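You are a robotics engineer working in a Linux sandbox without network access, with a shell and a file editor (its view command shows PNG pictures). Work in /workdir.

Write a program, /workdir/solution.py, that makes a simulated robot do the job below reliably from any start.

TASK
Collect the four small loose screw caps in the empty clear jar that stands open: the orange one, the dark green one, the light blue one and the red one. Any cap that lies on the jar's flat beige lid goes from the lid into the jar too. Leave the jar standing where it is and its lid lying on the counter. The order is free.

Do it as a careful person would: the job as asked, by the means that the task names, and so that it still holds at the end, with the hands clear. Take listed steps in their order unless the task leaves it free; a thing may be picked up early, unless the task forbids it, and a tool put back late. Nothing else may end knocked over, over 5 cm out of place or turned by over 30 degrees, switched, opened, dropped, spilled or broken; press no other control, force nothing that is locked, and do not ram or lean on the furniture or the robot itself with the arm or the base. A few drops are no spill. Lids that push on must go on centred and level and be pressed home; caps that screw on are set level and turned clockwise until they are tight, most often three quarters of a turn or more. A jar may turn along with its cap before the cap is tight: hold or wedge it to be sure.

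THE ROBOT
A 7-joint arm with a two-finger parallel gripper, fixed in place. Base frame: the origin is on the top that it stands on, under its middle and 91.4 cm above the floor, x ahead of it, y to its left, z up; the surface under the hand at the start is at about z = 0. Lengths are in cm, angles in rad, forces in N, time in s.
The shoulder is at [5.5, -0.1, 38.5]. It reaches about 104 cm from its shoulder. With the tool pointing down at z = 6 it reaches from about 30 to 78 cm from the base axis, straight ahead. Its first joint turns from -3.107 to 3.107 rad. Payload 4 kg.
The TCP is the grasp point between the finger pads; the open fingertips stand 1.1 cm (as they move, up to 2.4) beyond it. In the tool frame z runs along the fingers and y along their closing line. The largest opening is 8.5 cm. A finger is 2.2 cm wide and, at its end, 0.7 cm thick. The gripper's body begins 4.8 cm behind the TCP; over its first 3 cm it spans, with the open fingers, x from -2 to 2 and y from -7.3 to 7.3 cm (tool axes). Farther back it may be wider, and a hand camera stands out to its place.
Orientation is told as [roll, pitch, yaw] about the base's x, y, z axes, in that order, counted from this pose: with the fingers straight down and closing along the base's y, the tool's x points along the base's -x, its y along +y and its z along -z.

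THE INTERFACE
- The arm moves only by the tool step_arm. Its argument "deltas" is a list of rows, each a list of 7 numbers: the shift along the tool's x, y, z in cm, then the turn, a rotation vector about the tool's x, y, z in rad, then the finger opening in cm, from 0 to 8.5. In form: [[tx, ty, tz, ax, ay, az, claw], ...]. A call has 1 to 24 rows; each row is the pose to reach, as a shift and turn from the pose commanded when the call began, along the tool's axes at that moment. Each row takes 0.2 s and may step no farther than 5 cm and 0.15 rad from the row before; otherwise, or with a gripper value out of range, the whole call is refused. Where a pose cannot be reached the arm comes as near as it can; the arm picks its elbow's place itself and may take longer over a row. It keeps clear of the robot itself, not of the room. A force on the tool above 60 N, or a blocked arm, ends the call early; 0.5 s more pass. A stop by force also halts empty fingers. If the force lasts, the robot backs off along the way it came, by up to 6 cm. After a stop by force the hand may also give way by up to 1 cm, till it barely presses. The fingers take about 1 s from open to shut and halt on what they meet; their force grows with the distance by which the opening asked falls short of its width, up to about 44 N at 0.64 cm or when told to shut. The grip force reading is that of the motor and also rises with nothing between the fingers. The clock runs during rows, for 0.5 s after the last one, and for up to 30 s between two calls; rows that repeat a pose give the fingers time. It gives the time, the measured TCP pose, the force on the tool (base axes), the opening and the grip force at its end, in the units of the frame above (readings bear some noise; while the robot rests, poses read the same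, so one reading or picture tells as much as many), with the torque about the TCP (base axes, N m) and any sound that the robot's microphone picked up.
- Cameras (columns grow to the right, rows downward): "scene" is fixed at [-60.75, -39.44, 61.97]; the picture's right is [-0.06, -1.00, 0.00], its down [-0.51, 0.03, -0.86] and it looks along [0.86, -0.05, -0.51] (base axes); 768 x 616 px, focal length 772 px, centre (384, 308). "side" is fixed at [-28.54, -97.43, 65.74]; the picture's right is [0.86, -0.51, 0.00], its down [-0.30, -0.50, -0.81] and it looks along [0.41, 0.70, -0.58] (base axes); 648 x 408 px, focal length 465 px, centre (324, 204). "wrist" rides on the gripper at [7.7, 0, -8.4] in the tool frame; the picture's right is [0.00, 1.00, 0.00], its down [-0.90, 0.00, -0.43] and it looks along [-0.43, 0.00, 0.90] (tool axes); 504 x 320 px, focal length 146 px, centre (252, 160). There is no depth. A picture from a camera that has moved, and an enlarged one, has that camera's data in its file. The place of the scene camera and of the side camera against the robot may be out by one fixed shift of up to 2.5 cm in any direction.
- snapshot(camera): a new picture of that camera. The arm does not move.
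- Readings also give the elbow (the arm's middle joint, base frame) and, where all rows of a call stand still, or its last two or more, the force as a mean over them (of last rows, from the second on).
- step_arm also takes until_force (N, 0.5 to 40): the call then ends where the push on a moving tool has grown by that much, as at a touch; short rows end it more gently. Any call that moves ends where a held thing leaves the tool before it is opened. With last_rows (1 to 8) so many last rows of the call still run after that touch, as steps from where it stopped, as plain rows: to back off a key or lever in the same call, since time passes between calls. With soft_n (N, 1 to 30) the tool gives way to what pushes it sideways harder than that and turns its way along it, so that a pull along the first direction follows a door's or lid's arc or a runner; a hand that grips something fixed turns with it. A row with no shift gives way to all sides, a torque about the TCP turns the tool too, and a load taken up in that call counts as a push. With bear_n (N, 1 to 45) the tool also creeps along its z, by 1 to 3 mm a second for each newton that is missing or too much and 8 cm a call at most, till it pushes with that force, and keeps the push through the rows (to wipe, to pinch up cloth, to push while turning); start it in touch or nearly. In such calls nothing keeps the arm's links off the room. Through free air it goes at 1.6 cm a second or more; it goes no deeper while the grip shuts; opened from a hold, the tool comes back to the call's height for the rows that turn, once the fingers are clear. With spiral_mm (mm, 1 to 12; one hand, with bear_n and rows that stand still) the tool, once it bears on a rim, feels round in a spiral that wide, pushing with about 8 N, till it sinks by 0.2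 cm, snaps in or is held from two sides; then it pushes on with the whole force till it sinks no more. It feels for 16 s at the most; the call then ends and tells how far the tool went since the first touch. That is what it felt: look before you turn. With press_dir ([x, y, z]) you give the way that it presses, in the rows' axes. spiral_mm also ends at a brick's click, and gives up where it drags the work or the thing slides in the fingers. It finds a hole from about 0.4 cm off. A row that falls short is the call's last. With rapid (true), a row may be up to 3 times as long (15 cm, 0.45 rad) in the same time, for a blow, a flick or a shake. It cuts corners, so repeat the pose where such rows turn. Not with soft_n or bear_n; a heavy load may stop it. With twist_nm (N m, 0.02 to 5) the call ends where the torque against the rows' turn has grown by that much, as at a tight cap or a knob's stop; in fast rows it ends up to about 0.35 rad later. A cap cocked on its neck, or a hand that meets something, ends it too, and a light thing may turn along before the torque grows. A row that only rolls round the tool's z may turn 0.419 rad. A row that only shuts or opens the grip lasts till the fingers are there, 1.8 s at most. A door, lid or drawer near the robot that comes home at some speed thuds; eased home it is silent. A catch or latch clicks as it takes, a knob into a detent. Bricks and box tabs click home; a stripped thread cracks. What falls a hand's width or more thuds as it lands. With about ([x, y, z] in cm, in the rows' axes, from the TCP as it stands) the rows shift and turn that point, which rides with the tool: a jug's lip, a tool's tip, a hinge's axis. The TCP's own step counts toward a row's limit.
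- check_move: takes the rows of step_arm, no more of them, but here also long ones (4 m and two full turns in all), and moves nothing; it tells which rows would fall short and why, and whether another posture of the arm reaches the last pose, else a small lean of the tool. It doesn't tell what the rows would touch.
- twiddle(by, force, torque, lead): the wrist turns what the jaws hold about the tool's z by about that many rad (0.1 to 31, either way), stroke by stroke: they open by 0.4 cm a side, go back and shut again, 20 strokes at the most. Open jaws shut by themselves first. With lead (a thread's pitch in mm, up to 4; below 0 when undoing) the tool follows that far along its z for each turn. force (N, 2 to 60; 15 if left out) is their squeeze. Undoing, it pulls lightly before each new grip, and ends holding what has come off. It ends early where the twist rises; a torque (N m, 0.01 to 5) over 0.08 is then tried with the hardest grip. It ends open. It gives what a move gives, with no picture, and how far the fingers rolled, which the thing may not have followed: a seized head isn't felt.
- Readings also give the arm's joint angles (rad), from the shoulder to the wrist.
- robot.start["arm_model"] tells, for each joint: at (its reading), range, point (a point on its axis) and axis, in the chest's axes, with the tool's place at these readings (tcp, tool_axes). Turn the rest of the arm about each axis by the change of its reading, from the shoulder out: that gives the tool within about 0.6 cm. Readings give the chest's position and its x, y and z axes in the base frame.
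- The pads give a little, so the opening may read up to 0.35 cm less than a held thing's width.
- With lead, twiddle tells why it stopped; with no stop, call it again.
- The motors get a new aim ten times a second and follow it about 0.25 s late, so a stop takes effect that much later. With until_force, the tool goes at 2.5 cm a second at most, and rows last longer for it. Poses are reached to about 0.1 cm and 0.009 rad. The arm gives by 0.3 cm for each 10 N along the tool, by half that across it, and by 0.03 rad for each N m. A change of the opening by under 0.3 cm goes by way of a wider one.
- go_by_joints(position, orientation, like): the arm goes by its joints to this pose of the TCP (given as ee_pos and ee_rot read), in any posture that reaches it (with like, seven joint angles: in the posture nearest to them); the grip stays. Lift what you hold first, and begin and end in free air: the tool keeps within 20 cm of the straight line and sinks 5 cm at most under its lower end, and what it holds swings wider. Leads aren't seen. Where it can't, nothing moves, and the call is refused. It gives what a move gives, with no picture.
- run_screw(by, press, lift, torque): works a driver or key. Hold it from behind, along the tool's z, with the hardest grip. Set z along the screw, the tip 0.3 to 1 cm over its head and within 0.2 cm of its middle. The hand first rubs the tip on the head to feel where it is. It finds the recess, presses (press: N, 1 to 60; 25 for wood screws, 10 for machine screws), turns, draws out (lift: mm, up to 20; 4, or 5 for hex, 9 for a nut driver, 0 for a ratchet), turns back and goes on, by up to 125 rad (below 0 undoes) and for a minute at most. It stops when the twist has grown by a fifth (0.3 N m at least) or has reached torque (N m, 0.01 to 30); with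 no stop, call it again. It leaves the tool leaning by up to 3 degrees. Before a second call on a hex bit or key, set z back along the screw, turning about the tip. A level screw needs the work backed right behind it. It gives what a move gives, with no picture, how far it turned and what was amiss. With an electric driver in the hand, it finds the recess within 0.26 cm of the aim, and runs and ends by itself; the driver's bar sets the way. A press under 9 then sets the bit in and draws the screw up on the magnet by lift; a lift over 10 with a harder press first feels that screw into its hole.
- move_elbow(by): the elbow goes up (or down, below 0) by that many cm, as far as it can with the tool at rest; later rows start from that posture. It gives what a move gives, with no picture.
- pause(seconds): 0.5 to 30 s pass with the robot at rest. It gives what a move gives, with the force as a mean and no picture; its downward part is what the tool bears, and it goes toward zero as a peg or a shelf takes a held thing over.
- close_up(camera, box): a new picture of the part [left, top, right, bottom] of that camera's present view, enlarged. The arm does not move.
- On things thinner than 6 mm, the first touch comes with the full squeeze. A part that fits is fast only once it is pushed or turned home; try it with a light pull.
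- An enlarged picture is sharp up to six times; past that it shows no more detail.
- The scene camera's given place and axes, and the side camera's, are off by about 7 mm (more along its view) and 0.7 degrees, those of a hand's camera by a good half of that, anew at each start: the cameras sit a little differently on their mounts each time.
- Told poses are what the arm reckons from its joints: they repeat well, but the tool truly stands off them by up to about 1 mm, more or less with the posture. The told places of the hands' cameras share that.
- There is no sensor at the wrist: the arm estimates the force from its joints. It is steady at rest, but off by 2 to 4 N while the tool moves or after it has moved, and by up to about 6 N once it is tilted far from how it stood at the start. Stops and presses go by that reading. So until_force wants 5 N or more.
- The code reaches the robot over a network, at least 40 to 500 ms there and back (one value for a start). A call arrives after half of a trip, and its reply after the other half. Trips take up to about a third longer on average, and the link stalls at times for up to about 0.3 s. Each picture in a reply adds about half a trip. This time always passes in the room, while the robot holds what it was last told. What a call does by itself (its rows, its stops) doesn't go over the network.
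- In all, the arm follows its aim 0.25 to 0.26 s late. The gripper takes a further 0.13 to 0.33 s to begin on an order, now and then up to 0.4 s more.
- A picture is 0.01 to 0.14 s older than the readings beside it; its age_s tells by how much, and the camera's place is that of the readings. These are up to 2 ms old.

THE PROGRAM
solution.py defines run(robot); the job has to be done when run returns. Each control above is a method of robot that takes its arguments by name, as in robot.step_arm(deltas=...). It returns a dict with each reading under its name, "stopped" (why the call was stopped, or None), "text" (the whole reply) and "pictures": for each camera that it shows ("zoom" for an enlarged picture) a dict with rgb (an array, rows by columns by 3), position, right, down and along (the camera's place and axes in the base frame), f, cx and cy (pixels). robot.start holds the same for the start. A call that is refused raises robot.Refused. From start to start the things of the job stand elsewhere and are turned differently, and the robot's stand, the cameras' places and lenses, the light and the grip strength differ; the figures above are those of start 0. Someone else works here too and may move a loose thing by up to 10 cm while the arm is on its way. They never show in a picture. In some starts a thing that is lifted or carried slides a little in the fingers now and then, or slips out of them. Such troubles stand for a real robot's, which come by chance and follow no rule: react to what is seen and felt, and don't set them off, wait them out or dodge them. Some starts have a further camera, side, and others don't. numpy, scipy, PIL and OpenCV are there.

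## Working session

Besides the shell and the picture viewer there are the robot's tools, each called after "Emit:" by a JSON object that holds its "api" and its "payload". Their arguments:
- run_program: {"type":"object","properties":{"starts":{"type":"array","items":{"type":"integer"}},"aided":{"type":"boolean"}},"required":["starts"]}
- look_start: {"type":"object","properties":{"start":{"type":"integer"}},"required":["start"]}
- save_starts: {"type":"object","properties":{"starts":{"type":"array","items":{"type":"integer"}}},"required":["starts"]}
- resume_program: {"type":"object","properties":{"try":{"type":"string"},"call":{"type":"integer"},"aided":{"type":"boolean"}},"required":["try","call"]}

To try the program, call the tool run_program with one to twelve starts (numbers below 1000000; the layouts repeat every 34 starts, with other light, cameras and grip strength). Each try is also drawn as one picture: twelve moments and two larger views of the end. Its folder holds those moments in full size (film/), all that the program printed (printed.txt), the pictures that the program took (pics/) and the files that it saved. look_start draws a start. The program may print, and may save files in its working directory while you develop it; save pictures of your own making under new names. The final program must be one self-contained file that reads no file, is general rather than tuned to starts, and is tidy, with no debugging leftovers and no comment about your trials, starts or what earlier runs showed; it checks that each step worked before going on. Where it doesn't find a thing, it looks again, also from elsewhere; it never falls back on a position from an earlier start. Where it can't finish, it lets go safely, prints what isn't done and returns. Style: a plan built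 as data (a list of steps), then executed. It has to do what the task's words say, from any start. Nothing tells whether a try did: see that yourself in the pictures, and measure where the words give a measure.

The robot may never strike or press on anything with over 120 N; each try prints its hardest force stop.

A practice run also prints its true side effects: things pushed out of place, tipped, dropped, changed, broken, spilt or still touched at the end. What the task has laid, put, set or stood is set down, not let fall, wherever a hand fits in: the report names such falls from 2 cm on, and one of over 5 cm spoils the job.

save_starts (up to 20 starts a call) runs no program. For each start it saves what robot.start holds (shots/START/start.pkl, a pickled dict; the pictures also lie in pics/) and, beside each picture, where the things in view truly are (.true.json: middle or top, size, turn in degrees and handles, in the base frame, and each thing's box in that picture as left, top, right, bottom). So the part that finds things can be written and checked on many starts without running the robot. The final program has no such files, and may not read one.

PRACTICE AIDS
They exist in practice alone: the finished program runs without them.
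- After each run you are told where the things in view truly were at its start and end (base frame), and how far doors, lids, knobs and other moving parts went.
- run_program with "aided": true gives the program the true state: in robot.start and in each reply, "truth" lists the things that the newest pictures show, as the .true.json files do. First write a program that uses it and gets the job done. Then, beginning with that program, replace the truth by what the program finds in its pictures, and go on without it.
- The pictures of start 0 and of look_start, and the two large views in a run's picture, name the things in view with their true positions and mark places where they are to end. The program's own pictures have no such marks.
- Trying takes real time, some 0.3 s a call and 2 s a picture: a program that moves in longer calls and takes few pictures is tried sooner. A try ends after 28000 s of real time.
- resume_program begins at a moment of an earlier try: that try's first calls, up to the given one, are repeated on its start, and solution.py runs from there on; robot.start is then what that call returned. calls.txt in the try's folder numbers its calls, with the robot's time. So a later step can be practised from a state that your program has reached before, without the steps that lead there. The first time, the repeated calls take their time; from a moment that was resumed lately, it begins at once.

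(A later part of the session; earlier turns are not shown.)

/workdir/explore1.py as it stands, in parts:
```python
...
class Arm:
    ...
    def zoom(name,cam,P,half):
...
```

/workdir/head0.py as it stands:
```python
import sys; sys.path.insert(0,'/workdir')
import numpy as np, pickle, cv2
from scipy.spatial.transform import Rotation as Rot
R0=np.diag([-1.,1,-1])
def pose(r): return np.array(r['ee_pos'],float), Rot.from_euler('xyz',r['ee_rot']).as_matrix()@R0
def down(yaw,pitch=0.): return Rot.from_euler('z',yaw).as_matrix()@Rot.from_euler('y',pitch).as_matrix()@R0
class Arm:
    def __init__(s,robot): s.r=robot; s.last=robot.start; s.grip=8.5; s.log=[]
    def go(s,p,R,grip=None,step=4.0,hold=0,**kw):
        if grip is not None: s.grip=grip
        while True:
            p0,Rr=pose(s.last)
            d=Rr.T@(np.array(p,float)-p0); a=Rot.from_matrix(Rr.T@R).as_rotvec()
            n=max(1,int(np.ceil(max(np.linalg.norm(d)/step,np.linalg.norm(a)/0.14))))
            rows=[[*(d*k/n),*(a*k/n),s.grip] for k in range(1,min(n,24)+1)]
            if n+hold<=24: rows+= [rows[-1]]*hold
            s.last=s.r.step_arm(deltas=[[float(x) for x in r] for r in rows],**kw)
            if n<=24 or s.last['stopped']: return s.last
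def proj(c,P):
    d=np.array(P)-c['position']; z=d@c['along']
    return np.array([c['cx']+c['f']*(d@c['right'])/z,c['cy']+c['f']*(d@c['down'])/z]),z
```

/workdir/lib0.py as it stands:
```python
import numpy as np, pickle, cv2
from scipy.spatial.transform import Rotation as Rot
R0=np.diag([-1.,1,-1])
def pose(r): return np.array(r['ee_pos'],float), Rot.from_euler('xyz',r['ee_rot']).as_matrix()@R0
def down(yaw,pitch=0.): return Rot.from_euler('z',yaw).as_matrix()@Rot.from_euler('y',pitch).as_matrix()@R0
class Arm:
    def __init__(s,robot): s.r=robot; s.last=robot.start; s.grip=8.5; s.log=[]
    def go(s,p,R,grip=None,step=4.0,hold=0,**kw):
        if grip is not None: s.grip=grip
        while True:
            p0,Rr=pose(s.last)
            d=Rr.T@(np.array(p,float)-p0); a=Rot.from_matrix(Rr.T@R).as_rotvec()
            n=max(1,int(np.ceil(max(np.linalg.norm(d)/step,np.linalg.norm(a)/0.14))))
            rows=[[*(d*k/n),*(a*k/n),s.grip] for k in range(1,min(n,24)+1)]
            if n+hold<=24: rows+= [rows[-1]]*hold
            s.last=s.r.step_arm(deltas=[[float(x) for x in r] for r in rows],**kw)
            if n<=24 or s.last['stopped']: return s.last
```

View /workdir/view/a.png

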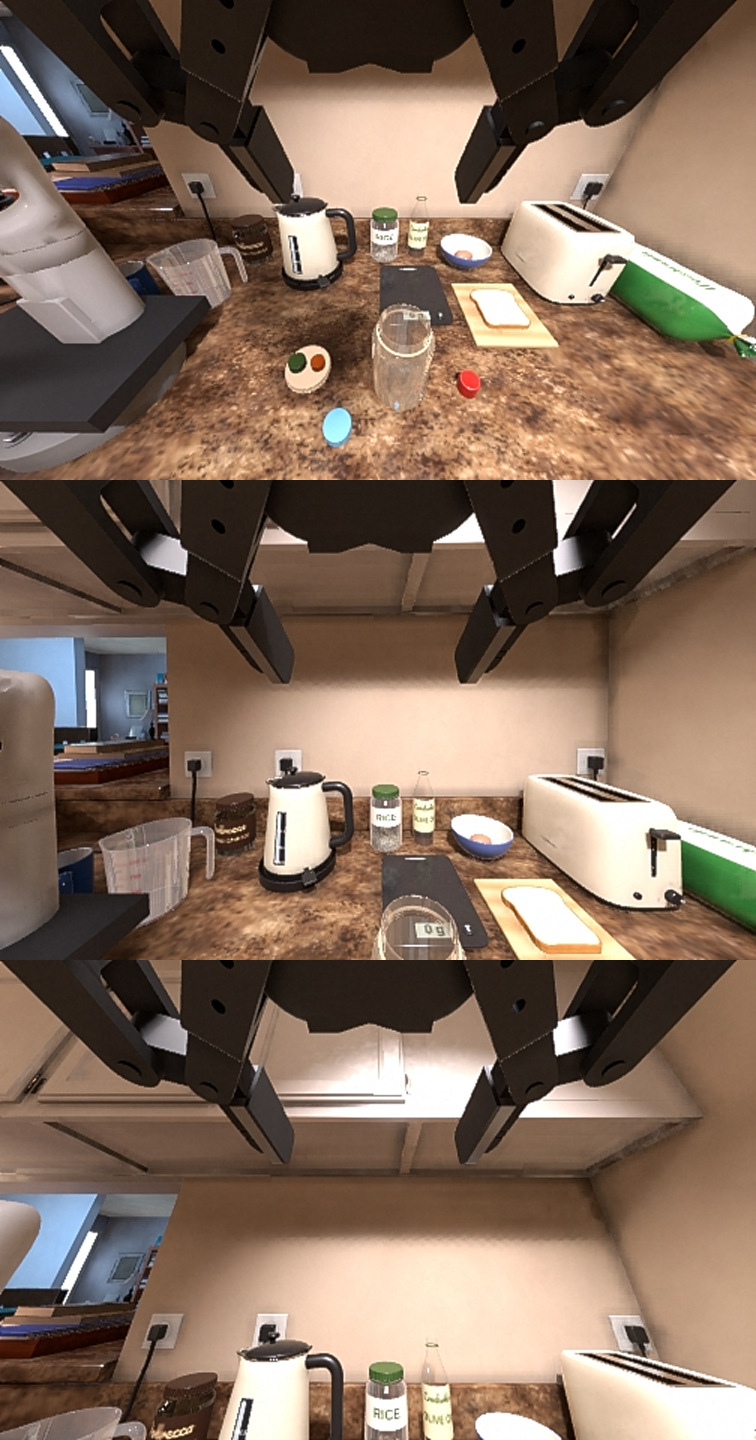

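```bash
cd /workdir; cat > kin0.py <<'E'
import numpy as np, pickle
from scipy.spatial.transform import Rotation as Rot
class Kin:
    def __init__(s,start):
        m=start['arm_model']; A=np.array(start['chest axes']).T; c=np.array(start['chest position'])
        s.q0=np.array(m['at']); s.rng=np.array(m['range'])
        s.pt=np.array(m['point'])@A.T+c; s.ax=np.array(m['axis'])@A.T; s.ax/=np.linalg.norm(s.ax,axis=1)[:,None]
        s.tcp=A@np.array(m['tcp'])+c; s.R=A@np.array(m['tool_axes']).T
    def fk(s,q):
        R=np.eye(3); t=np.zeros(3); P=[];X=[]
        for i in range(7):
            P.append(R@s.pt[i]+t); X.append(R@s.ax[i])
            Ri=Rot.from_rotvec(s.ax[i]*(q[i]-s.q0[i])).as_matrix()
            t=t+R@(s.pt[i]-Ri@s.pt[i]); R=R@Ri
        return R@s.tcp+t,R@s.R,np.array(P),np.array(X)
    def jac(s,q):
        p,R,P,X=s.fk(q)
        return np.vstack([np.cross(X,p-P).T,X.T]),p,R,P
    def track(s,q,p1,R1,n=30):
        q=np.array(q,float); p0,R0,_,_=s.fk(q); a=Rot.from_matrix(R1@R0.T).as_rotvec(); out=[]
        for k in range(1,n+1):
            pt=p0+(np.array(p1)-p0)*k/n; Rt=Rot.from_rotvec(a*k/n).as_matrix()@R0
            for _ in range(2):
                J,p,R,P=s.jac(q); e=np.r_[pt-p,Rot.from_matrix(Rt@R.T).as_rotvec()]
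                q=q+np.linalg.pinv(J)@e
            out.append(q.copy())
        return out
E
python3 - <<'E'
from kin0 import *
from lib0 import down
np.set_printoptions(precision=2,suppress=True,linewidth=200)
for i in range(40):
    s=pickle.load(open(f'shots/{i}/start.pkl','rb')); k=Kin(s)
    p,R,P,X=k.fk(k.q0)
    print(i,s['ee_pos'],np.array(s['joint angles']),'elbow',P[3],'wrist',P[5],'base',P[0])
s=pickle.load(open(f'shots/0/start.pkl','rb')); k=Kin(s); q=k.q0
for p,y in [([4,-48,32],0),([8.7,-52,22],0),([1,-52,22],0),([-6,-40,25],0),([-6,-40,8],0),([-6,-40,25],0),([-6,-40,25],-np.pi/2),([-6,-38,8],-np.pi/2),([-6,-40,30],-np.pi/2)]:
    q=k.track(q,p,down(y))[-1]; print(q,k.fk(q)[2][3])
E
```

```text
0 [7.3, -41.83, 47.58] [-1.31  0.25  0.32  1.36 -0.08  1.55 -1.52] elbow [  8.18 -10.33  79.22] wrist [  7.27 -41.75  78.52] base [ 6.01 -0.01 25.65]
1 [-3.57, -45.77, 40.88] [-1.54  0.39  0.38  1.37 -0.14  1.4  -1.24] elbow [  6.   -16.39  77.24] wrist [ -3.65 -45.82  71.84] base [ 6.01  0.02 25.66]
2 [-1.36, -37.63, 47.26] [-1.71  0.16  0.07  1.46 -0.01  1.51 -1.36] elbow [ 4.52 -6.71 79.98] wrist [ -1.35 -37.56  78.22] base [ 6.03  0.03 25.64]
3 [-16.05, -34.04, 40.2] [-2.08  0.24  0.09  1.59 -0.02  1.31 -0.97] elbow [ 0.58 -8.62 79.3 ] wrist [-16.05 -34.03  71.13] base [ 6.   -0.01 25.64]
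4 [10.87, -36.03, 45.53] [-1.4   0.12  0.05  1.57 -0.01  1.45 -1.69] elbow [ 6.37 -5.12 80.25] wrist [ 10.83 -36.02  76.47] base [ 6.   -0.01 25.65]
5 [27.8, -45.41, 34.93] [-0.43  0.94  1.59  1.4  -0.95  1.69 -1.26] elbow [ 36.85 -15.43  62.64] wrist [ 27.81 -45.38  65.88] base [ 6.01 -0.   25.66]
6 [-23.0, -29.87, 47.17] [-2.05  0.25  0.4   1.38 -0.09  1.54 -0.7 ] elbow [ 0.61 -9.03 79.23] wrist [-22.98 -29.78  78.13] base [ 5.99  0.02 25.65]
7 [37.01, -36.97, 34.9] [-0.13  0.95  1.66  1.48 -0.96  1.7  -1.46] elbow [40.17 -5.87 62.36] wrist [ 36.97 -36.96  65.85] base [ 5.99 -0.01 25.65]
8 [39.22, -42.2, 34.93] [-0.29  0.95  1.5   1.26 -0.95  1.69 -1.57] elbow [ 38.74 -10.89  62.59] wrist [ 39.16 -42.16  65.87] base [ 5.99 -0.   25.65]
9 [3.6, -45.87, 39.26] [-1.58  0.37  0.07  1.44 -0.02  1.33 -1.49] elbow [  5.31 -15.35  77.66] wrist [  3.59 -45.84  70.19] base [ 6.01 -0.   25.65]
10 [4.02, -45.84, 38.18] [-1.57  0.38  0.07  1.46 -0.02  1.3  -1.5 ] elbow [  5.45 -15.57  77.59] wrist [  4.01 -45.83  69.17] base [ 6.   -0.01 25.66]
11 [13.26, -44.06, 43.04] [-1.37  0.33  0.06  1.38 -0.02  1.43 -1.71] elbow [  8.14 -13.33  78.35] wrist [ 13.23 -44.05  74.  ] base [ 6.01 -0.01 25.66]
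12 [-1.52, -45.95, 38.33] [-1.68  0.39  0.09  1.44 -0.03  1.31 -1.38] elbow [  3.74 -16.02  77.34] wrist [ -1.53 -45.96  69.31] base [ 6.01 -0.01 25.66]
13 [18.21, -32.97, 34.93] [ 1.11 -1.22  1.    1.89  1.02  1.96  3.06] elbow [-10.6  -35.61  53.61] wrist [ 18.22 -32.93  65.88] base [ 5.98 -0.   25.65]
14 [17.11, -33.5, 34.9] [-1.68  0.21 -0.51  1.85  0.11  1.11 -2.01] elbow [ 4.49 -8.26 79.72] wrist [ 17.08 -33.51  65.85] base [ 5.99 -0.   25.65]
15 [-3.88, -37.45, 47.31] [-1.78  0.17  0.07  1.45 -0.01  1.51 -1.3 ] elbow [ 3.99 -6.97 79.93] wrist [ -3.84 -37.37  78.27] base [ 6.01 -0.   25.65]
16 [27.45, -36.9, 34.92] [ 2.77 -1.23 -1.04  1.62 -1.16  2.05 -0.96] elbow [ 43.49 -13.71  51.89] wrist [ 27.46 -36.88  65.86] base [ 6.02 -0.01 25.65]
17 [3.42, -47.8, 38.12] [-1.44  0.43  0.3   1.4  -0.13  1.33 -1.41] elbow [  7.84 -17.63  76.66] wrist [  3.41 -47.83  69.09] base [ 6.   -0.02 25.65]
18 [-16.51, -33.76, 47.44] [-1.86  0.22  0.4   1.4  -0.08  1.54 -0.89] elbow [ 2.75 -8.96 79.46] wrist [-16.49 -33.82  78.38] base [ 6.   -0.01 25.64]
19 [38.59, -40.68, 34.92] [-0.24  0.97  1.58  1.33 -0.98  1.72 -1.52] elbow [39.75 -9.46 61.8 ] wrist [ 38.57 -40.62  65.86] base [ 6.    0.01 25.65]
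20 [-3.35, -45.77, 37.95] [-1.72  0.4   0.08  1.44 -0.03  1.31 -1.34] elbow [  2.98 -16.19  77.19] wrist [ -3.39 -45.84  68.88] base [ 6.    0.01 25.64]
21 [6.9, -45.42, 39.48] [-1.5   0.36  0.07  1.45 -0.03  1.33 -1.56] elbow [  6.48 -14.91  77.82] wrist [  6.9  -45.46  70.42] base [ 6.02 -0.   25.64]
22 [31.82, -31.96, 34.9] [-0.01  0.93  1.82  1.72 -0.9   1.67 -1.29] elbow [40.13 -1.79 63.1 ] wrist [ 31.78 -31.98  65.87] base [ 6.01 -0.02 25.66]
23 [-16.63, -33.73, 44.04] [-2.12  0.23  0.06  1.49 -0.01  1.43 -0.96] elbow [ 0.62 -7.85 79.47] wrist [-16.64 -33.76  75.  ] base [ 6.   -0.01 25.65]
24 [-19.53, -32.11, 38.88] [-2.19  0.26  0.07  1.61 -0.02  1.27 -0.88] elbow [-0.85 -8.6  79.1 ] wrist [-19.54 -32.12  69.82] base [ 6.01  0.01 25.65]
25 [-6.19, -37.02, 44.97] [-1.84  0.19  0.07  1.51 -0.01  1.45 -1.24] elbow [ 3.39 -7.46 79.8 ] wrist [ -6.24 -37.14  75.9 ] base [ 5.99 -0.01 25.63]
26 [18.0, -33.02, 34.9] [ 1.11 -1.22  0.99  1.89  1.02  1.96  3.06] elbow [-10.68 -35.66  53.34] wrist [ 18.04 -33.02  65.85] base [ 6.02 -0.   25.65]
27 [-24.96, -28.21, 39.66] [-2.33  0.28  0.1   1.56 -0.03  1.3  -0.71] elbow [-2.32 -7.96 78.96] wrist [-24.95 -28.15  70.62] base [ 6.01 -0.   25.66]
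28 [-11.15, -35.94, 47.4] [-1.97  0.2   0.07  1.42 -0.01  1.53 -1.11] elbow [ 2.26 -7.53 79.71] wrist [-11.17 -35.93  78.34] base [ 6.01 -0.01 25.64]
29 [12.95, -35.31, 42.39] [-1.37  0.13  0.01  1.67 -0.    1.35 -1.76] elbow [ 6.52 -5.3  80.22] wrist [ 12.94 -35.3   73.32] base [ 6.    0.01 25.65]
30 [4.39, -45.21, 43.85] [-1.41  0.34  0.29  1.35 -0.1   1.47 -1.44] elbow [  7.71 -14.12  78.09] wrist [  4.35 -45.21  74.81] base [ 6.   -0.01 25.65]
31 [15.66, -34.24, 34.85] [-1.53  0.19 -0.27  1.85  0.06  1.11 -1.9 ] elbow [ 5.77 -7.87 79.81] wrist [ 15.65 -34.23  65.8 ] base [ 6.    0.01 25.64]
32 [31.9, -48.76, 34.92] [-0.5   0.95  1.45  1.2  -0.95  1.69 -1.44] elbow [ 35.67 -17.66  62.58] wrist [ 31.85 -48.69  65.88] base [ 6.   -0.01 25.65]
33 [-5.47, -37.22, 42.31] [-1.82  0.19  0.07  1.58 -0.01  1.36 -1.25] elbow [ 3.47 -7.79 79.75] wrist [ -5.51 -37.21  73.26] base [ 5.99  0.   25.64]
34 [-24.75, -28.36, 40.59] [-2.35  0.27  0.07  1.54 -0.02  1.33 -0.72] elbow [-2.26 -7.66 79.03] wrist [-24.76 -28.31  71.55] base [ 6.01 -0.01 25.65]
35 [41.47, -40.68, 34.91] [-0.24  0.95  1.5   1.25 -0.96  1.7  -1.63] elbow [39.32 -9.46 62.42] wrist [ 41.46 -40.64  65.86] base [ 6.01  0.01 25.65]
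36 [-3.16, -37.47, 43.53] [-1.76  0.18  0.07  1.56 -0.01  1.4  -1.32] elbow [ 4.04 -7.37 79.86] wrist [ -3.24 -37.48  74.48] base [ 5.99  0.01 25.65]
37 [28.54, -39.76, 34.89] [-0.26  0.93  1.7   1.57 -0.93  1.67 -1.23] elbow [ 38.58 -10.07  63.16] wrist [ 28.49 -39.73  65.85] base [ 5.99 -0.01 25.64]
38 [-17.83, -33.12, 40.8] [-2.15  0.25  0.07  1.57 -0.02  1.33 -0.93] elbow [-0.04 -8.3  79.3 ] wrist [-17.82 -33.12  71.75] base [ 6.01  0.   25.66]
39 [17.7, -33.15, 34.86] [ 1.11 -1.24  0.98  1.89  1.02  1.98  3.06] elbow [-10.84 -35.85  52.75] wrist [ 17.64 -33.3   65.82] base [ 6.   -0.01 25.65]
[-1.41  0.48  0.31  1.52 -0.16  1.16 -1.39] [  8.58 -19.6   75.64]
[-1.36  0.69  0.28  1.52 -0.21  0.97 -1.45] [ 11.2  -26.32  70.91]
[-1.5   0.69  0.28  1.51 -0.21  0.97 -1.3 ] [  7.24 -26.9   70.83]
[-1.65  0.45  0.3   1.85 -0.17  0.87 -1.11] [  4.03 -18.28  76.34]
[-1.75  0.79  0.17  1.97 -0.3   0.4  -0.99] [  0.1  -29.47  67.94]
[-1.65  0.45  0.3   1.85 -0.17  0.87 -1.11] [  4.07 -18.29  76.34]
[-1.36  0.51  0.72  1.86 -0.41  0.93 -2.44] [  9.63 -20.52  75.05]
[-1.59  0.8   0.41  2.04 -0.74  0.45 -2.14] [  4.8  -30.46  67.5 ]
[-1.32  0.43  0.77  1.79 -0.34  1.06 -2.5 ] [  9.8  -17.69  76.48]
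```

```bash
cd /workdir; python3 - <<'E'
from kin0 import *
from lib0 import down
from scipy.optimize import least_squares
np.set_printoptions(precision=2,suppress=True,linewidth=200)
def ik(k,p,R,qref,ex):
    def res(q):
        pp,RR,P,X=k.fk(q)
        return np.r_[pp-p,30*Rot.from_matrix(RR@R.T).as_rotvec(),0.3*(P[3,0]-ex),0.01*(q-qref)]
    return least_squares(res,qref,bounds=(k.rng[:,0],k.rng[:,1])).x
for i in (0,5,7,13,16,22,35):
    s=pickle.load(open(f'shots/{i}/start.pkl','rb')); k=Kin(s)
    qg=ik(k,np.array([-3,-46,34.]),down(0),np.array([-1.7,.5,-.2,1.5,0,1.1,-1.5]),-3)
    print(i,'goal',qg)
    for t in np.linspace(0,1,7):
        p,R,P,X=k.fk(k.q0+(qg-k.q0)*t); print('   joint',p,R[:,2],'elbow',P[3],'wrist',P[5])
    for q in k.track(k.q0,[-3,-46,32],down(0),18)[2::3]:
        p,R,P,X=k.fk(q); print('   cart',p,'elbow',P[3],q)
E
```

```text
0 goal [-2.04  0.47 -0.41  1.51  0.2   1.2  -1.55]
   joint [  7.31 -41.83  47.57] [ 0. -0. -1.] elbow [  8.18 -10.33  79.22] wrist [  7.27 -41.75  78.52]
   joint [  5.43 -42.9   45.02] [-0.02  0.01 -1.  ] elbow [  7.14 -11.93  78.82] wrist [  6.11 -43.23  75.96]
   joint [  3.55 -43.78  42.53] [-0.04  0.02 -1.  ] elbow [  5.72 -13.4   78.37] wrist [  4.65 -44.43  73.45]
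   joint [  1.73 -44.49  40.12] [-0.04  0.03 -1.  ] elbow [  3.96 -14.66  77.88] wrist [  2.95 -45.33  71.04]
   joint [  0.01 -45.07  37.86] [-0.03  0.03 -1.  ] elbow [  1.89 -15.65  77.33] wrist [  1.07 -45.89  68.78]
   joint [ -1.57 -45.56  35.8 ] [-0.02  0.02 -1.  ] elbow [ -0.45 -16.31  76.74] wrist [ -0.94 -46.12  66.74]
   joint [ -3. -46.  34.] [ 0.  0. -1.] elbow [ -3.   -16.6   76.09] wrist [ -3.02 -46.    64.95]
   cart [  5.59 -42.52  44.97] elbow [  8.01 -11.26  78.98] [-1.35  0.27  0.33  1.41 -0.09  1.47 -1.47]
   cart [  3.87 -43.22  42.38] elbow [  7.81 -12.43  78.65] [-1.38  0.3   0.34  1.46 -0.1   1.4  -1.42]
   cart [  2.16 -43.91  39.78] elbow [  7.55 -13.82  78.2 ] [-1.42  0.33  0.34  1.5  -0.11  1.33 -1.37]
   cart [  0.44 -44.61  37.19] elbow [  7.19 -15.38  77.64] [-1.46  0.37  0.35  1.53 -0.13  1.27 -1.32]
   cart [ -1.28 -45.3   34.59] elbow [  6.71 -17.1   76.93] [-1.5   0.41  0.35  1.55 -0.15  1.2  -1.27]
   cart [ -3. -46.  32.] elbow [  6.09 -18.92  76.08] [-1.54  0.46  0.35  1.57 -0.17  1.14 -1.22]
5 goal [-2.04  0.47 -0.41  1.51  0.2   1.2  -1.55]
   joint [ 27.82 -45.42  34.93] [-0. -0. -1.] elbow [ 36.85 -15.43  62.64] wrist [ 27.81 -45.38  65.88]
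   joint [ 19.44 -45.16  30.27] [ 0.01  0.18 -0.98] elbow [ 30.24 -21.58  65.3 ] wrist [ 19.18 -50.66  60.72]
   joint [ 13.12 -43.83  27.62] [ 0.04  0.29 -0.96] elbow [ 22.52 -25.24  67.84] wrist [ 11.81 -52.83  57.21]
   joint [  8.29 -42.83  26.77] [ 0.07  0.33 -0.94] elbow [ 14.56 -26.28  70.23] wrist [  6.05 -52.97  55.93]
   joint [  4.26 -42.85  27.5 ] [ 0.08  0.29 -0.95] elbow [  7.19 -24.86  72.42] wrist [  1.75 -51.75  57.04]
   joint [  0.55 -44.01  29.84] [ 0.06  0.17 -0.98] elbow [  1.16 -21.42  74.38] wrist [ -1.29 -49.41  60.26]
   joint [ -3. -46.  34.] [-0.  0. -1.] elbow [ -3.   -16.6   76.09] wrist [ -3.01 -46.01  64.95]
   cart [ 22.68 -45.51  34.44] elbow [ 35.45 -16.81  63.45] [-0.48  0.92  1.6   1.48 -0.92  1.65 -1.14]
   cart [ 17.55 -45.61  33.95] elbow [ 33.68 -18.6   64.19] [-0.56  0.9   1.6   1.54 -0.9   1.61 -1.02]
   cart [ 12.41 -45.71  33.46] elbow [ 31.52 -20.72  64.79] [-0.65  0.88  1.59  1.58 -0.88  1.57 -0.9 ]
   cart [  7.27 -45.81  32.98] elbow [ 28.94 -23.05  65.23] [-0.75  0.87  1.57  1.61 -0.87  1.54 -0.79]
   cart [  2.14 -45.9   32.49] elbow [ 25.94 -25.46  65.45] [-0.87  0.86  1.54  1.61 -0.86  1.52 -0.69]
   cart [ -3. -46.  32.] elbow [ 22.54 -27.83  65.4 ] [-1.    0.86  1.5   1.59 -0.86  1.51 -0.6 ]
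7 goal [-2.04  0.47 -0.41  1.51  0.2   1.2  -1.55]
   joint [ 37.   -36.98  34.9 ] [ 0. -0. -1.] elbow [40.17 -5.87 62.36] wrist [ 36.97 -36.96  65.85]
   joint [ 27.35 -39.59  29.98] [-0.04  0.19 -0.98] elbow [ 34.9  -15.15  65.08] wrist [ 28.5  -45.57  60.32]
   joint [ 19.45 -40.19  27.21] [-0.02  0.32 -0.95] elbow [ 27.23 -21.66  67.67] wrist [ 20.   -50.16  56.5 ]
   joint [ 13.09 -40.54  26.29] [ 0.02  0.37 -0.93] elbow [ 18.37 -24.87  70.11] wrist [ 12.45 -51.86  55.09]
   joint [  7.59 -41.6   27.01] [ 0.05  0.32 -0.95] elbow [  9.63 -24.73  72.35] wrist [  6.04 -51.52  56.28]
   joint [  2.33 -43.55  29.47] [ 0.05  0.19 -0.98] elbow [  2.21 -21.68  74.36] wrist [  0.81 -49.53  59.8 ]
   joint [ -3. -46.  34.] [-0. -0. -1.] elbow [ -3.  -16.6  76.1] wrist [ -3.02 -46.    64.95]
   cart [ 30.34 -38.48  34.42] elbow [38.74 -8.21 63.64] [-0.21  0.91  1.67  1.59 -0.91  1.64 -1.29]
   cart [ 23.67 -39.98  33.93] elbow [ 36.79 -11.4   64.83] [-0.32  0.88  1.67  1.66 -0.87  1.59 -1.13]
   cart [ 17.   -41.49  33.45] elbow [ 34.2  -15.19  65.8 ] [-0.46  0.85  1.64  1.69 -0.85  1.54 -0.98]
   cart [ 10.33 -42.99  32.97] elbow [ 30.89 -19.33  66.4 ] [-0.62  0.83  1.6   1.69 -0.83  1.51 -0.84]
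   cart [  3.67 -44.5   32.48] elbow [ 26.87 -23.5   66.49] [-0.81  0.83  1.54  1.66 -0.83  1.49 -0.72]
   cart [ -3. -46.  32.] elbow [ 22.19 -27.43  66.02] [-1.    0.84  1.47  1.59 -0.84  1.49 -0.62]
13 goal [-2.04  0.47 -0.41  1.51  0.2   1.2  -1.55]
   joint [ 18.18 -32.95  34.93] [-0. -0. -1.] elbow [-10.6  -35.61  53.61] wrist [ 18.22 -32.93  65.88]
   joint [  9.41 -32.86  47.3 ] [ 0.1  -0.24 -0.96] elbow [-21.55 -19.26  63.83] wrist [  6.27 -25.33  77.16]
   joint [  6.61 -29.27  55.97] [-0.   -0.44 -0.9 ] elbow [-19.26  -2.25  72.08] wrist [  6.74 -15.56  83.72]
   joint [  8.95 -29.11  58.35] [-0.19 -0.48 -0.86] elbow [-7.83  6.22 77.74] wrist [ 14.83 -14.35  84.92]
   joint [ 10.13 -34.59  53.82] [-0.31 -0.34 -0.89] elbow [ 3.43  2.87 80.38] wrist [ 19.81 -23.95  81.23]
   joint [  5.79 -41.65  44.39] [-0.26 -0.13 -0.96] elbow [ 5.9  -7.85 79.82] wrist [ 13.89 -37.69  73.99]
   joint [ -3. -46.  34.] [ 0. -0. -1.] elbow [ -3.   -16.6   76.09] wrist [ -3.02 -45.99  64.95]
   cart [ 14.65 -35.13  34.44] elbow [-13.61 -34.83  51.7 ] [ 1.04 -1.26  0.98  1.87  1.06  2.    3.16]
   cart [ 11.12 -37.3   33.95] elbow [-16.24 -33.89  49.84] [ 0.97 -1.31  0.96  1.84  1.11  2.05  3.28]
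   cart [  7.59 -39.48  33.47] elbow [-18.46 -32.88  48.13] [ 0.91 -1.35  0.96  1.79  1.17  2.1   3.4 ]
   cart [  4.06 -41.65  32.98] elbow [-20.3  -31.85  46.64] [ 0.86 -1.39  0.95  1.73  1.24  2.13  3.53]
   cart [  0.53 -43.83  32.49] elbow [-21.78 -30.86  45.47] [ 0.82 -1.42  0.95  1.66  1.32  2.16  3.68]
   cart [ -3. -46.  32.] elbow [-22.93 -29.96  44.67] [ 0.78 -1.44  0.96  1.58  1.4   2.17  3.83]
16 goal [-2.04  0.47 -0.41  1.51  0.2   1.2  -1.55]
   joint [ 27.48 -36.9   34.91] [ 0. -0. -1.] elbow [ 43.49 -13.71  51.89] wrist [ 27.46 -36.88  65.86]
   joint [-12.44 -33.9   46.26] [-0.15 -0.09 -0.99] elbow [ 20.12 -31.51  62.56] wrist [ -7.93 -31.03  76.75]
   joint [-27.13   2.72  54.09] [-0.26  0.09 -0.96] elbow [ -3.63 -24.53  71.29] wrist [-18.92  -0.06  83.8 ]
   joint [ 0.32 30.33 56.79] [-0.1   0.3  -0.95] elbow [-8.71 -6.41 77.37] wrist [ 3.53 21.18 86.18]
   joint [36.78 14.95 53.79] [ 0.15  0.23 -0.96] elbow [ 1.71  1.26 80.32] wrist [32.28  7.85 83.58]
   joint [ 36.87 -26.69  45.71] [ 0.16  0.02 -0.99] elbow [ 7.89 -7.31 79.87] wrist [ 31.91 -27.29  76.26]
   joint [ -3. -46.  34.] [ 0.  0. -1.] elbow [ -3.   -16.59  76.08] wrist [ -3.02 -46.    64.95]
   cart [ 22.4  -38.41  34.42] elbow [ 41.75 -17.1   52.71] [ 2.67 -1.21 -1.07  1.66 -1.13  2.   -0.82]
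   cart [ 17.32 -39.93  33.94] elbow [ 39.45 -20.69  53.53] [ 2.57 -1.19 -1.1   1.68 -1.11  1.96 -0.7 ]
   cart [ 12.24 -41.45  33.45] elbow [ 36.56 -24.3   54.24] [ 2.45 -1.17 -1.14  1.67 -1.1   1.92 -0.6 ]
   cart [  7.16 -42.97  32.97] elbow [ 33.13 -27.78  54.77] [ 2.32 -1.16 -1.19  1.65 -1.11  1.88 -0.52]
   cart [  2.08 -44.48  32.48] elbow [ 29.21 -30.97  55.07] [ 2.19 -1.15 -1.24  1.6  -1.12  1.86 -0.45]
   cart [ -3. -46.  32.] elbow [ 24.88 -33.76  55.12] [ 2.05 -1.15 -1.29  1.53 -1.14  1.84 -0.4 ]
22 goal [-2.04  0.47 -0.41  1.51  0.2   1.2  -1.55]
   joint [ 31.79 -32.01  34.92] [-0. -0. -1.] elbow [40.13 -1.79 63.1 ] wrist [ 31.78 -31.98  65.87]
   joint [ 23.32 -34.06  29.8 ] [-0.07  0.23 -0.97] elbow [ 35.84 -12.08  65.64] wrist [ 25.47 -41.19  59.84]
   joint [ 16.54 -34.79  26.87] [-0.06  0.38 -0.92] elbow [ 28.59 -19.69  68.07] wrist [ 18.48 -46.63  55.4 ]
   joint [ 11.18 -35.91  25.68] [-0.03  0.43 -0.9 ] elbow [ 19.68 -23.85  70.38] wrist [ 11.98 -49.29  53.58]
   joint [  6.59 -38.25  26.14] [ 0.01  0.38 -0.93] elbow [ 10.58 -24.37  72.51] wrist [  6.2  -49.97  54.78]
   joint [  2.02 -41.86  28.7 ] [ 0.03  0.23 -0.97] elbow [  2.66 -21.65  74.43] wrist [  1.11 -48.91  58.82]
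   joint [ -3. -46.  34.] [-0.  0. -1.] elbow [ -3.   -16.6   76.11] wrist [ -3.01 -45.99  64.95]
   cart [ 25.99 -34.34  34.43] elbow [38.7  -5.57 64.44] [-0.13  0.89  1.8   1.77 -0.86  1.62 -1.14]
   cart [ 20.2  -36.67  33.95] elbow [36.67 -9.88 65.61] [-0.27  0.86  1.76  1.8  -0.84  1.56 -1.  ]
   cart [ 14.4  -39.    33.46] elbow [ 33.99 -14.48  66.43] [-0.44  0.83  1.71  1.79 -0.82  1.52 -0.88]
   cart [  8.6  -41.34  32.97] elbow [ 30.69 -19.12  66.76] [-0.62  0.82  1.64  1.75 -0.82  1.5  -0.77]
   cart [  2.8  -43.67  32.49] elbow [ 26.8  -23.58  66.52] [-0.81  0.83  1.56  1.68 -0.83  1.49 -0.68]
   cart [ -3. -46.  32.] elbow [ 22.39 -27.65  65.71] [-1.    0.85  1.49  1.59 -0.85  1.5  -0.61]
35 goal [-2.04  0.47 -0.41  1.51  0.2   1.2  -1.55]
   joint [ 41.48 -40.66  34.91] [-0. -0. -1.] elbow [39.32 -9.46 62.42] wrist [ 41.46 -40.64  65.86]
   joint [ 30.97 -44.13  30.79] [-0.01  0.15 -0.99] elbow [ 33.4  -17.61  65.14] wrist [ 31.37 -48.76  61.39]
   joint [ 22.03 -45.    28.38] [ 0.01  0.25 -0.97] elbow [ 25.6  -23.06  67.73] wrist [ 21.61 -52.8   58.33]
   joint [ 14.64 -44.91  27.61] [ 0.05  0.29 -0.96] elbow [ 17.   -25.44  70.15] wrist [ 13.1  -53.83  57.21]
   joint [  8.3  -44.86  28.31] [ 0.07  0.25 -0.96] elbow [  8.74 -24.79  72.37] wrist [  6.1  -52.72  58.16]
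   joint [  2.5  -45.24  30.41] [ 0.06  0.15 -0.99] elbow [  1.82 -21.59  74.35] wrist [  0.68 -50.    60.93]
   joint [ -3. -46.  34.] [-0.  0. -1.] elbow [ -3.   -16.6   76.08] wrist [ -3.02 -46.01  64.95]
   cart [ 34.07 -41.55  34.42] elbow [ 37.84 -10.35  64.01] [-0.28  0.9   1.53  1.42 -0.9   1.63 -1.44]
   cart [ 26.65 -42.44  33.94] elbow [ 35.88 -12.37  65.44] [-0.36  0.86  1.54  1.54 -0.86  1.57 -1.26]
   cart [ 19.24 -43.33  33.45] elbow [ 33.34 -15.3   66.6 ] [-0.47  0.82  1.54  1.61 -0.82  1.52 -1.09]
   cart [ 11.83 -44.22  32.97] elbow [ 30.09 -18.86  67.4 ] [-0.63  0.8   1.51  1.65 -0.8   1.47 -0.93]
   cart [  4.41 -45.11  32.48] elbow [ 26.09 -22.73  67.67] [-0.81  0.79  1.47  1.64 -0.79  1.45 -0.79]
   cart [ -3. -46.  32.] elbow [ 21.31 -26.56  67.33] [-1.01  0.8   1.41  1.59 -0.8   1.45 -0.66]
```

```bash
cd /workdir; cat head0.py > solution.py; sed -n '3,$p' kin0.py >> solution.py; cat >> solution.py <<'E'
from scipy.optimize import least_squares
def ik(k,p,R,qref,ex):
    def res(q):
        pp,RR,P,X=k.fk(q)
        return np.r_[pp-p,30*Rot.from_matrix(RR@R.T).as_rotvec(),0.3*max(0,P[3,0]-ex),0.01*(q-qref)]
    return least_squares(res,qref,bounds=(k.rng[:,0],k.rng[:,1])).x
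def run(robot):
    np.set_printoptions(precision=3,suppress=True,linewidth=200)
    a=Arm(robot); k=Kin(robot.start)
    def gj(p,R,ex=-3):
        q=ik(k,np.array(p,float),R,np.array(a.last['joint angles']),ex)
        t=a.last['time']
        a.last=r=robot.go_by_joints(position=list(map(float,p)),orientation=Rot.from_matrix(R@R0.T).as_euler('xyz').tolist(),like=q.tolist())
        print('want',p,q,'got',r['ee_pos'],r['ee_rot'],r['joint angles'],r['elbow'],'dt',r['time']-t,r['stopped'], 'fk err',k.fk(r['joint angles'])[0]-r['ee_pos'])
        return r
    print(gj([-3,-46,34],down(0))['text'])
    gj([-3,-46,34],down(0),-8)
    gj([-3,-46,34],down(1.5),-8)
    gj([-3,-46,34],down(0),-8)
    gj([-3,-47,34],down(0),-8)
    for p,pitch in [([-12,-55,42],-0.8),([-12,-55,45],-1.5),([10,-55,42],-1.5),([10,-55,42],-2.0)]:
        gj(p,down(0,pitch))
        if pitch<-1:
            robot.snapshot(camera='wrist')
            robot.close_up(camera='wrist',box=[168,130,336,250])
    gj([-3,-55,42],down(0,-1.0))
    gj([-3,-47,34],down(0))
E
```

```text
(no output)
```

Emit:
{"api": "run_program", "payload": {"starts": [9], "aided": true}}

```text
start 9: the program crashed; ended at 18 s after 6 calls; force stops 0; side effects: none; picture: runs/006_start9/film.png
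truly, at the start (base frame, cm): orange bottle cap middle [3.0, -37.0, 2.3], turned -90.0 degrees; clear jar middle [1.0, -52.0, 7.9], turned -90.0 degrees; lid middle [3.0, -33.2, 2.3], turned -90.0 degrees; lid middle [-6.0, -42.0, 0.9], turned -90.0 degrees; lid middle [0.0, -64.0, 1.4], turned -90.0 degrees; kettle lid middle [33.0, -28.6, 21.5], turned to -0.0 degrees (shut 0.0, open 82.0); lid middle [3.0, -35.0, 0.8], turned -90.0 degrees; kitchen scale tare button middle [14.4, -62.5, 1.9], slid to -0.0 (shut 0.0, open 0.2); kettle switch middle [23.3, -33.8, 3.8], turned to 0.0 degrees (shut 0.0, open 14.0); kitchen scale middle [23.0, -57.0, 0.9], turned -90.0 degrees; lid middle [41.5, -50.0, 15.4], turned -90.0 degrees
truly, at the end (base frame, cm): orange bottle cap middle [3.0, -37.0, 2.3], turned -90.0 degrees; clear jar middle [1.0, -52.0, 7.9], turned -90.0 degrees; lid middle [3.0, -33.2, 2.3], turned -90.0 degrees; lid middle [-6.0, -42.0, 0.9], turned -90.0 degrees; lid middle [0.0, -64.0, 1.4], turned -90.0 degrees
truly, parts that move: kettle lid turns from 0 (shut) to 82 (open) degrees: -0 at the start, -0 to -0 on the way, -0 at the end; kitchen scale tare button slides from 0 (shut) to 2 (open) mm: -0 at the start, -0 to -0 on the way, -0 at the end; kettle switch turns from 0 (shut) to 14 (open) degrees: 0 at the start, 0 to 0 on the way, 0 at the end

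joint angles: [-2.007, 0.466, -0.37, 1.506, 0.176, 1.204, -1.529]
elbow: [-2.39, -16.7, 76.21]
chest position: [0.01, 0.0, 38.48]
chest axes: [[1.0, 0.0, 0.0], [0.0, 1.0, 0.0], [0.0, 0.0, 1.0]]
want [-3, -46, 34] [-2.242  0.55  -0.768  1.499  0.392  1.252 -1.718] got [-2.97, -45.95, 33.97] [0.002, 0.002, 0.002] [-2.183, 0.522, -0.661, 1.501, 0.332, 1.234, -1.665] [-6.4, -16.51, 75.19] dt 1.7000000000000002 None fk err [-0.059 -0.031 -0.018]
want [-3, -46, 34] [-2.374  0.661 -1.064  1.494  0.585  1.332 -0.38 ] got [-2.99, -45.98, 33.94] [-0.002, -0.002, 1.501] [-2.34, 0.625, -0.979, 1.496, 0.525, 1.304, -0.332] [-11.41, -16.8, 72.9] dt 4.8 None fk err [0.104 0.023 0.004]
want [-3, -46, 34] [-2.242  0.55  -0.768  1.499  0.392  1.252 -1.718] got [-2.95, -45.99, 33.98] [0.002, 0.004, 0.0] [-2.189, 0.525, -0.675, 1.499, 0.342, 1.237, -1.676] [-6.61, -16.49, 75.11] dt 4.800000000000001 None fk err [-0.075 -0.058  0.043]
want [-3, -47, 34] [-2.218  0.569 -0.753  1.464  0.396  1.265 -1.717] got [-3.02, -47.01, 33.98] [0.003, 0.004, 0.0] [-2.169, 0.546, -0.665, 1.463, 0.347, 1.253, -1.676] [-6.7, -17.39, 74.63] dt 1.0 None fk err [ 0.005 -0.018  0.038]
want [-12, -55, 42] [-2.328  1.141 -0.946  0.353  0.047  2.042 -1.393] got [-11.88, -54.9, 41.95] [-0.005, -0.798, 0.0] [-2.321, 1.138, -0.913, 0.347, 0.021, 2.047, -1.386] [-20.48, -27.2, 56.62] dt 3.8000000000000007 None fk err [ 0.041 -0.002 -0.035]
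Traceback (most recent call last):
  File "solution.py", line 68, in run
    gj(p,down(0,pitch))
    ~~^^^^^^^^^^^^^^^^^
  File "solution.py", line 57, in gj
    q=ik(k,np.array(p,float),R,np.array(a.last['joint angles']),ex)
  File "solution.py", line 52, in ik
    return least_squares(res,qref,bounds=(k.rng[:,0],k.rng[:,1])).x
           ~~~~~~~~~~~~~^^^^^^^^^^^^^^^^^^^^^^^^^^^^^^^^^^^^^^^^^
ValueError: Initial guess is outside of provided bounds
```

```bash
cd /workdir; cat head0.py > solution.py; cat >> solution.py <<'E'
def run(robot):
    a=Arm(robot)
    a.go([-10,-48,40],down(0))
    for p,pitch in [([-10,-48,40],-0.6),([-10,-48,40],-1.1),([-10,-48,40],-1.5),([0,-48,45],-1.5),([12,-48,48],-1.5),([22,-48,48],-1.6)]:
        r=a.go(p,down(0,pitch)); print(r['ee_pos'],r['ee_rot'],r['elbow'],r['force'],r['joint angles'])
        if pitch<-1.2:
            robot.snapshot(camera='wrist')
            robot.close_up(camera='wrist',box=[168,150,336,270])
E
```

```text
(no output)
```

Emit:
{"api": "run_program", "payload": {"starts": [9], "aided": true}}

```text
start 9: the program ran to its end; ended at 15 s after 15 calls; force stops 0; side effects: none; picture: runs/007_start9/film.png
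truly, at the start (base frame, cm): orange bottle cap middle [3.0, -37.0, 2.3], turned -90.0 degrees; clear jar middle [1.0, -52.0, 7.9], turned -90.0 degrees; lid middle [3.0, -33.2, 2.3], turned -90.0 degrees; lid middle [-6.0, -42.0, 0.9], turned -90.0 degrees; lid middle [0.0, -64.0, 1.4], turned -90.0 degrees; kettle lid middle [33.0, -28.6, 21.5], turned to -0.0 degrees (shut 0.0, open 82.0); lid middle [3.0, -35.0, 0.8], turned -90.0 degrees; kitchen scale tare button middle [14.4, -62.5, 1.9], slid to -0.0 (shut 0.0, open 0.2); kettle switch middle [23.3, -33.8, 3.8], turned to 0.0 degrees (shut 0.0, open 14.0); kitchen scale middle [23.0, -57.0, 0.9], turned -90.0 degrees; lid middle [41.5, -50.0, 15.4], turned -90.0 degrees
truly, at the end (base frame, cm): orange bottle cap middle [3.0, -37.0, 2.3], turned -90.0 degrees; clear jar middle [1.0, -52.0, 7.9], turned -90.0 degrees; lid middle [3.0, -33.2, 2.3], turned -90.0 degrees; lid middle [-6.0, -42.0, 0.9], turned -90.0 degrees; lid middle [0.0, -64.0, 1.4], turned -90.0 degrees; kettle lid middle [33.0, -28.6, 21.5], turned to -0.0 degrees (shut 0.0, open 82.0); lid middle [41.5, -50.0, 15.4], turned -90.0 degrees; kettle middle [33.0, -31.4, 11.4], turned -90.0 degrees
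truly, parts that move: kettle lid turns from 0 (shut) to 82 (open) degrees: -0 at the start, -0 to -0 on the way, -0 at the end; kitchen scale tare button slides from 0 (shut) to 2 (open) mm: -0 at the start, -0 to -0 on the way, -0 at the end; kettle switch turns from 0 (shut) to 14 (open) degrees: 0 at the start, 0 to 0 on the way, 0 at the end
[-10.0, -47.97, 39.98] [0.002, -0.602, -0.002] [-10.23, -22.3, 70.3] [-0.9, -1.5, 0.6] [-2.18, 0.712, 0.005, 1.014, -0.494, 1.768, -0.969]
[-9.98, -48.02, 39.95] [-0.011, -1.096, 0.01] [-18.59, -24.3, 62.51] [-1.6, -2.4, -0.1] [-2.347, 0.967, -0.105, 0.881, -0.768, 2.009, -0.955]
[-10.0, -47.96, 40.05] [-0.011, -1.498, 0.014] [-25.99, -22.8, 53.61] [-0.1, -0.1, -0.4] [-2.505, 1.211, -0.489, 0.827, -0.778, 2.053, -1.096]
[-0.15, -48.04, 45.0] [0.021, -1.503, -0.024] [-21.88, -21.59, 61.47] [-1.6, 0.1, 0.7] [-2.466, 1.0, -0.515, 1.176, -0.852, 1.847, -1.04]
[12.0, -48.03, 48.02] [0.021, -1.503, -0.024] [-16.89, -21.31, 66.7] [-1.3, -0.7, 0.8] [-2.37, 0.845, -0.583, 1.445, -0.953, 1.614, -1.0]
[22.04, -47.91, 47.9] [3.105, -1.543, -3.1] [-14.6, -23.9, 66.3] [-2.9, -1.4, 0.6] [-2.262, 0.857, -0.66, 1.613, -1.087, 1.428, -0.885]
```

```bash
cd /workdir; d=$(ls -d runs/*_start9 | tail -1); ls $d/pics; for f in $d/pics/*zoom.json; do cat $f; echo; done; python3 - $d <<'E'
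import cv2,numpy as np,glob,sys
f=sorted(glob.glob(sys.argv[1]+'/pics/*zoom.png'))
a=[cv2.imread(n) for n in f]
cv2.imwrite('view/a.png',np.vstack([np.hstack(a[:2]),np.hstack(a[2:4])]))
E
```

```text
000_scene.json
000_scene.png
000_side.json
000_side.png
000_wrist.json
000_wrist.png
006_wrist.json
006_wrist.png
007_zoom.json
007_zoom.png
009_wrist.json
009_wrist.png
010_zoom.json
010_zoom.png
013_wrist.json
013_wrist.png
014_zoom.json
014_zoom.png
016_wrist.json
016_wrist.png
017_zoom.json
017_zoom.png
{"position": [-19.03, -47.91, 32.93], "right": [-0.0051, 1.0, -0.0003], "down": [-0.3651, -0.0016, 0.9309], "along": [0.9309, 0.0048, 0.3651], "f": 388.5, "cx": 252.0, "cy": 26.7, "age_s": 0.054}
{"position": [-9.19, -47.83, 37.81], "right": [0.003, 1.0, 0.0006], "down": [-0.369, 0.0006, 0.9295], "along": [0.9294, -0.003, 0.369], "f": 388.5, "cx": 252.0, "cy": 26.7, "age_s": 0.034}
{"position": [2.98, -47.84, 40.84], "right": [0.0026, 1.0, 0.0004], "down": [-0.3688, 0.0006, 0.9295], "along": [0.9295, -0.0026, 0.3688], "f": 388.5, "cx": 252.0, "cy": 26.7, "age_s": 0.025}
{"position": [13.7, -47.79, 39.93], "right": [-0.0028, 1.0, -0.0006], "down": [-0.455, -0.0007, 0.8905], "along": [0.8905, 0.0027, 0.455], "f": 388.5, "cx": 252.0, "cy": 26.7, "age_s": 0.048}
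```

View /workdir/view/a.png

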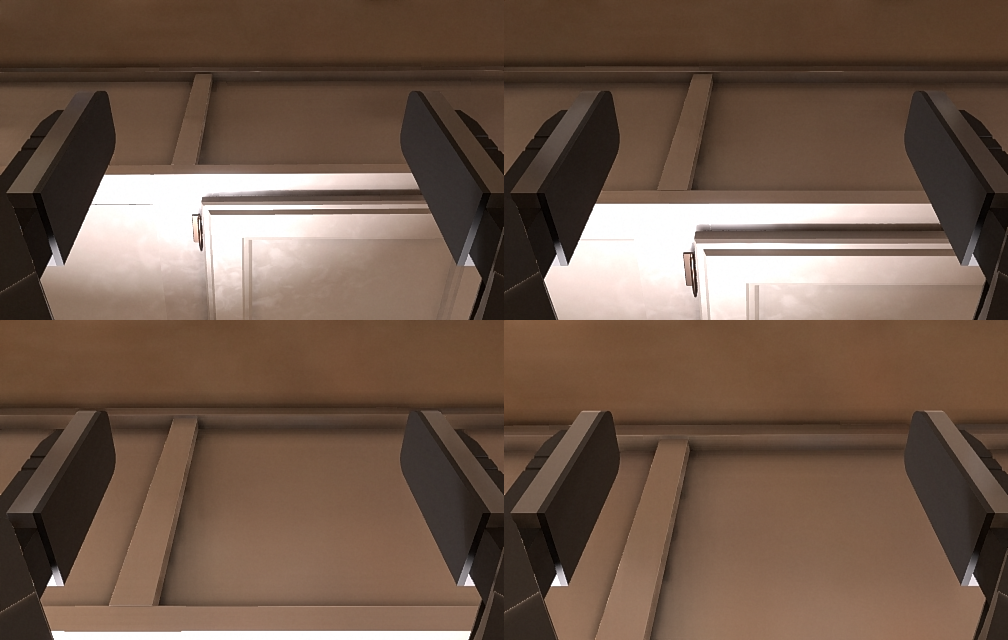

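```bash
cd /workdir; python3 - <<'E'
import json,numpy as np,glob
cs=[json.load(open(f)) for f in sorted(glob.glob('runs/007_start9/pics/*zoom.json'))]
def tri(vs):
    A=[];b=[]
    for c,v in zip(cs,vs):
        if v is None: continue
        d=np.array(c['along'])+np.array(c['down'])*(v-c['cy'])/c['f']; n=np.array([-d[2],d[0]]);n/=np.linalg.norm(n)
        A.append(n); b.append(n@np.array(c['position'])[[0,2]])
    x=np.linalg.lstsq(np.array(A),np.array(b),rcond=None); return x[0],np.array(A)@x[0]-b
print('front',tri([174,203.5,311,None])); print('back',tri([68,68,88,106])); print('door',tri([202,243,None,None]))
E
cat > handview.py <<'E'
import pickle,numpy as np,cv2,itertools
from lib0 import *
o=pickle.load(open('runs/003_start0/explore.pkl','rb'))
def proj(c,P):
    d=np.array(P)-c['position']; z=d@c['along']
    return np.stack([c['cx']+c['f']*(d@c['right'])/z,c['cy']+c['f']*(d@c['down'])/z],-1)
w=4.0; tip=2.27
boxes=[(-1.1,1.1,w/2,w/2+.7,tip-3.75,tip),(-1.1,1.1,-w/2-.7,-w/2,tip-3.75,tip),
 (-2,2,-w/2-3.1,w/2+3.1,-4.8,tip-4.0),(-2,2,-7.0,7.0,-9.5,-4.8),(-4.5,4.5,-4.5,4.5,-22,-9.5),(4,10.3,-1.6,1.6,-13,-7.5),(4,9,-5,5,-17,-13.5),(-6.3,-3.5,-1.6,1.6,-14,-8.5)]
ims=[]
for n in ('hand0','hand90'):
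    c,p,rot=o[n]; p,R=pose({'ee_pos':p,'ee_rot':rot}); im=c['rgb'][...,::-1].copy()
    im=cv2.resize(im,None,fx=2,fy=2,interpolation=cv2.INTER_CUBIC); im=(255*(im/255.)**0.6).astype(np.uint8)
    # shift so that the blue cap lands on its picture
    off=np.array([423 if n=='hand0' else 1225-768,528 if n=='hand0' else 526])-proj(c,[-6,-42,1.8]); print(off)
    for b in boxes:
        C=np.array(list(itertools.product(b[0:2],b[2:4],b[4:6]))); uv=(proj(c,C@R.T+p)+off)*2
        for i in range(8):
            for j in range(i):
                if bin(i^j).count('1')==1: cv2.line(im,tuple(uv[i].astype(int)),tuple(uv[j].astype(int)),(0,255,0),1,cv2.LINE_AA)
    ims.append(im[250:1150,350:1150])
cv2.imwrite('view/a.png',np.hstack(ims))
E
python3 handview.py
```

```text
front (array([20.55019707, 68.77225212]), array([-0.01554641,  0.02067045, -0.00527064]))
back (array([49.84806058, 68.73738299]), array([-0.02015655, -0.08748474,  0.14668643, -0.03957043]))
door (array([16.86178566, 69.71114409]), array([2.84217094e-14, 2.13162821e-14]))
[2.15554403 1.75847653]
[1.35554403 1.35847653]
```

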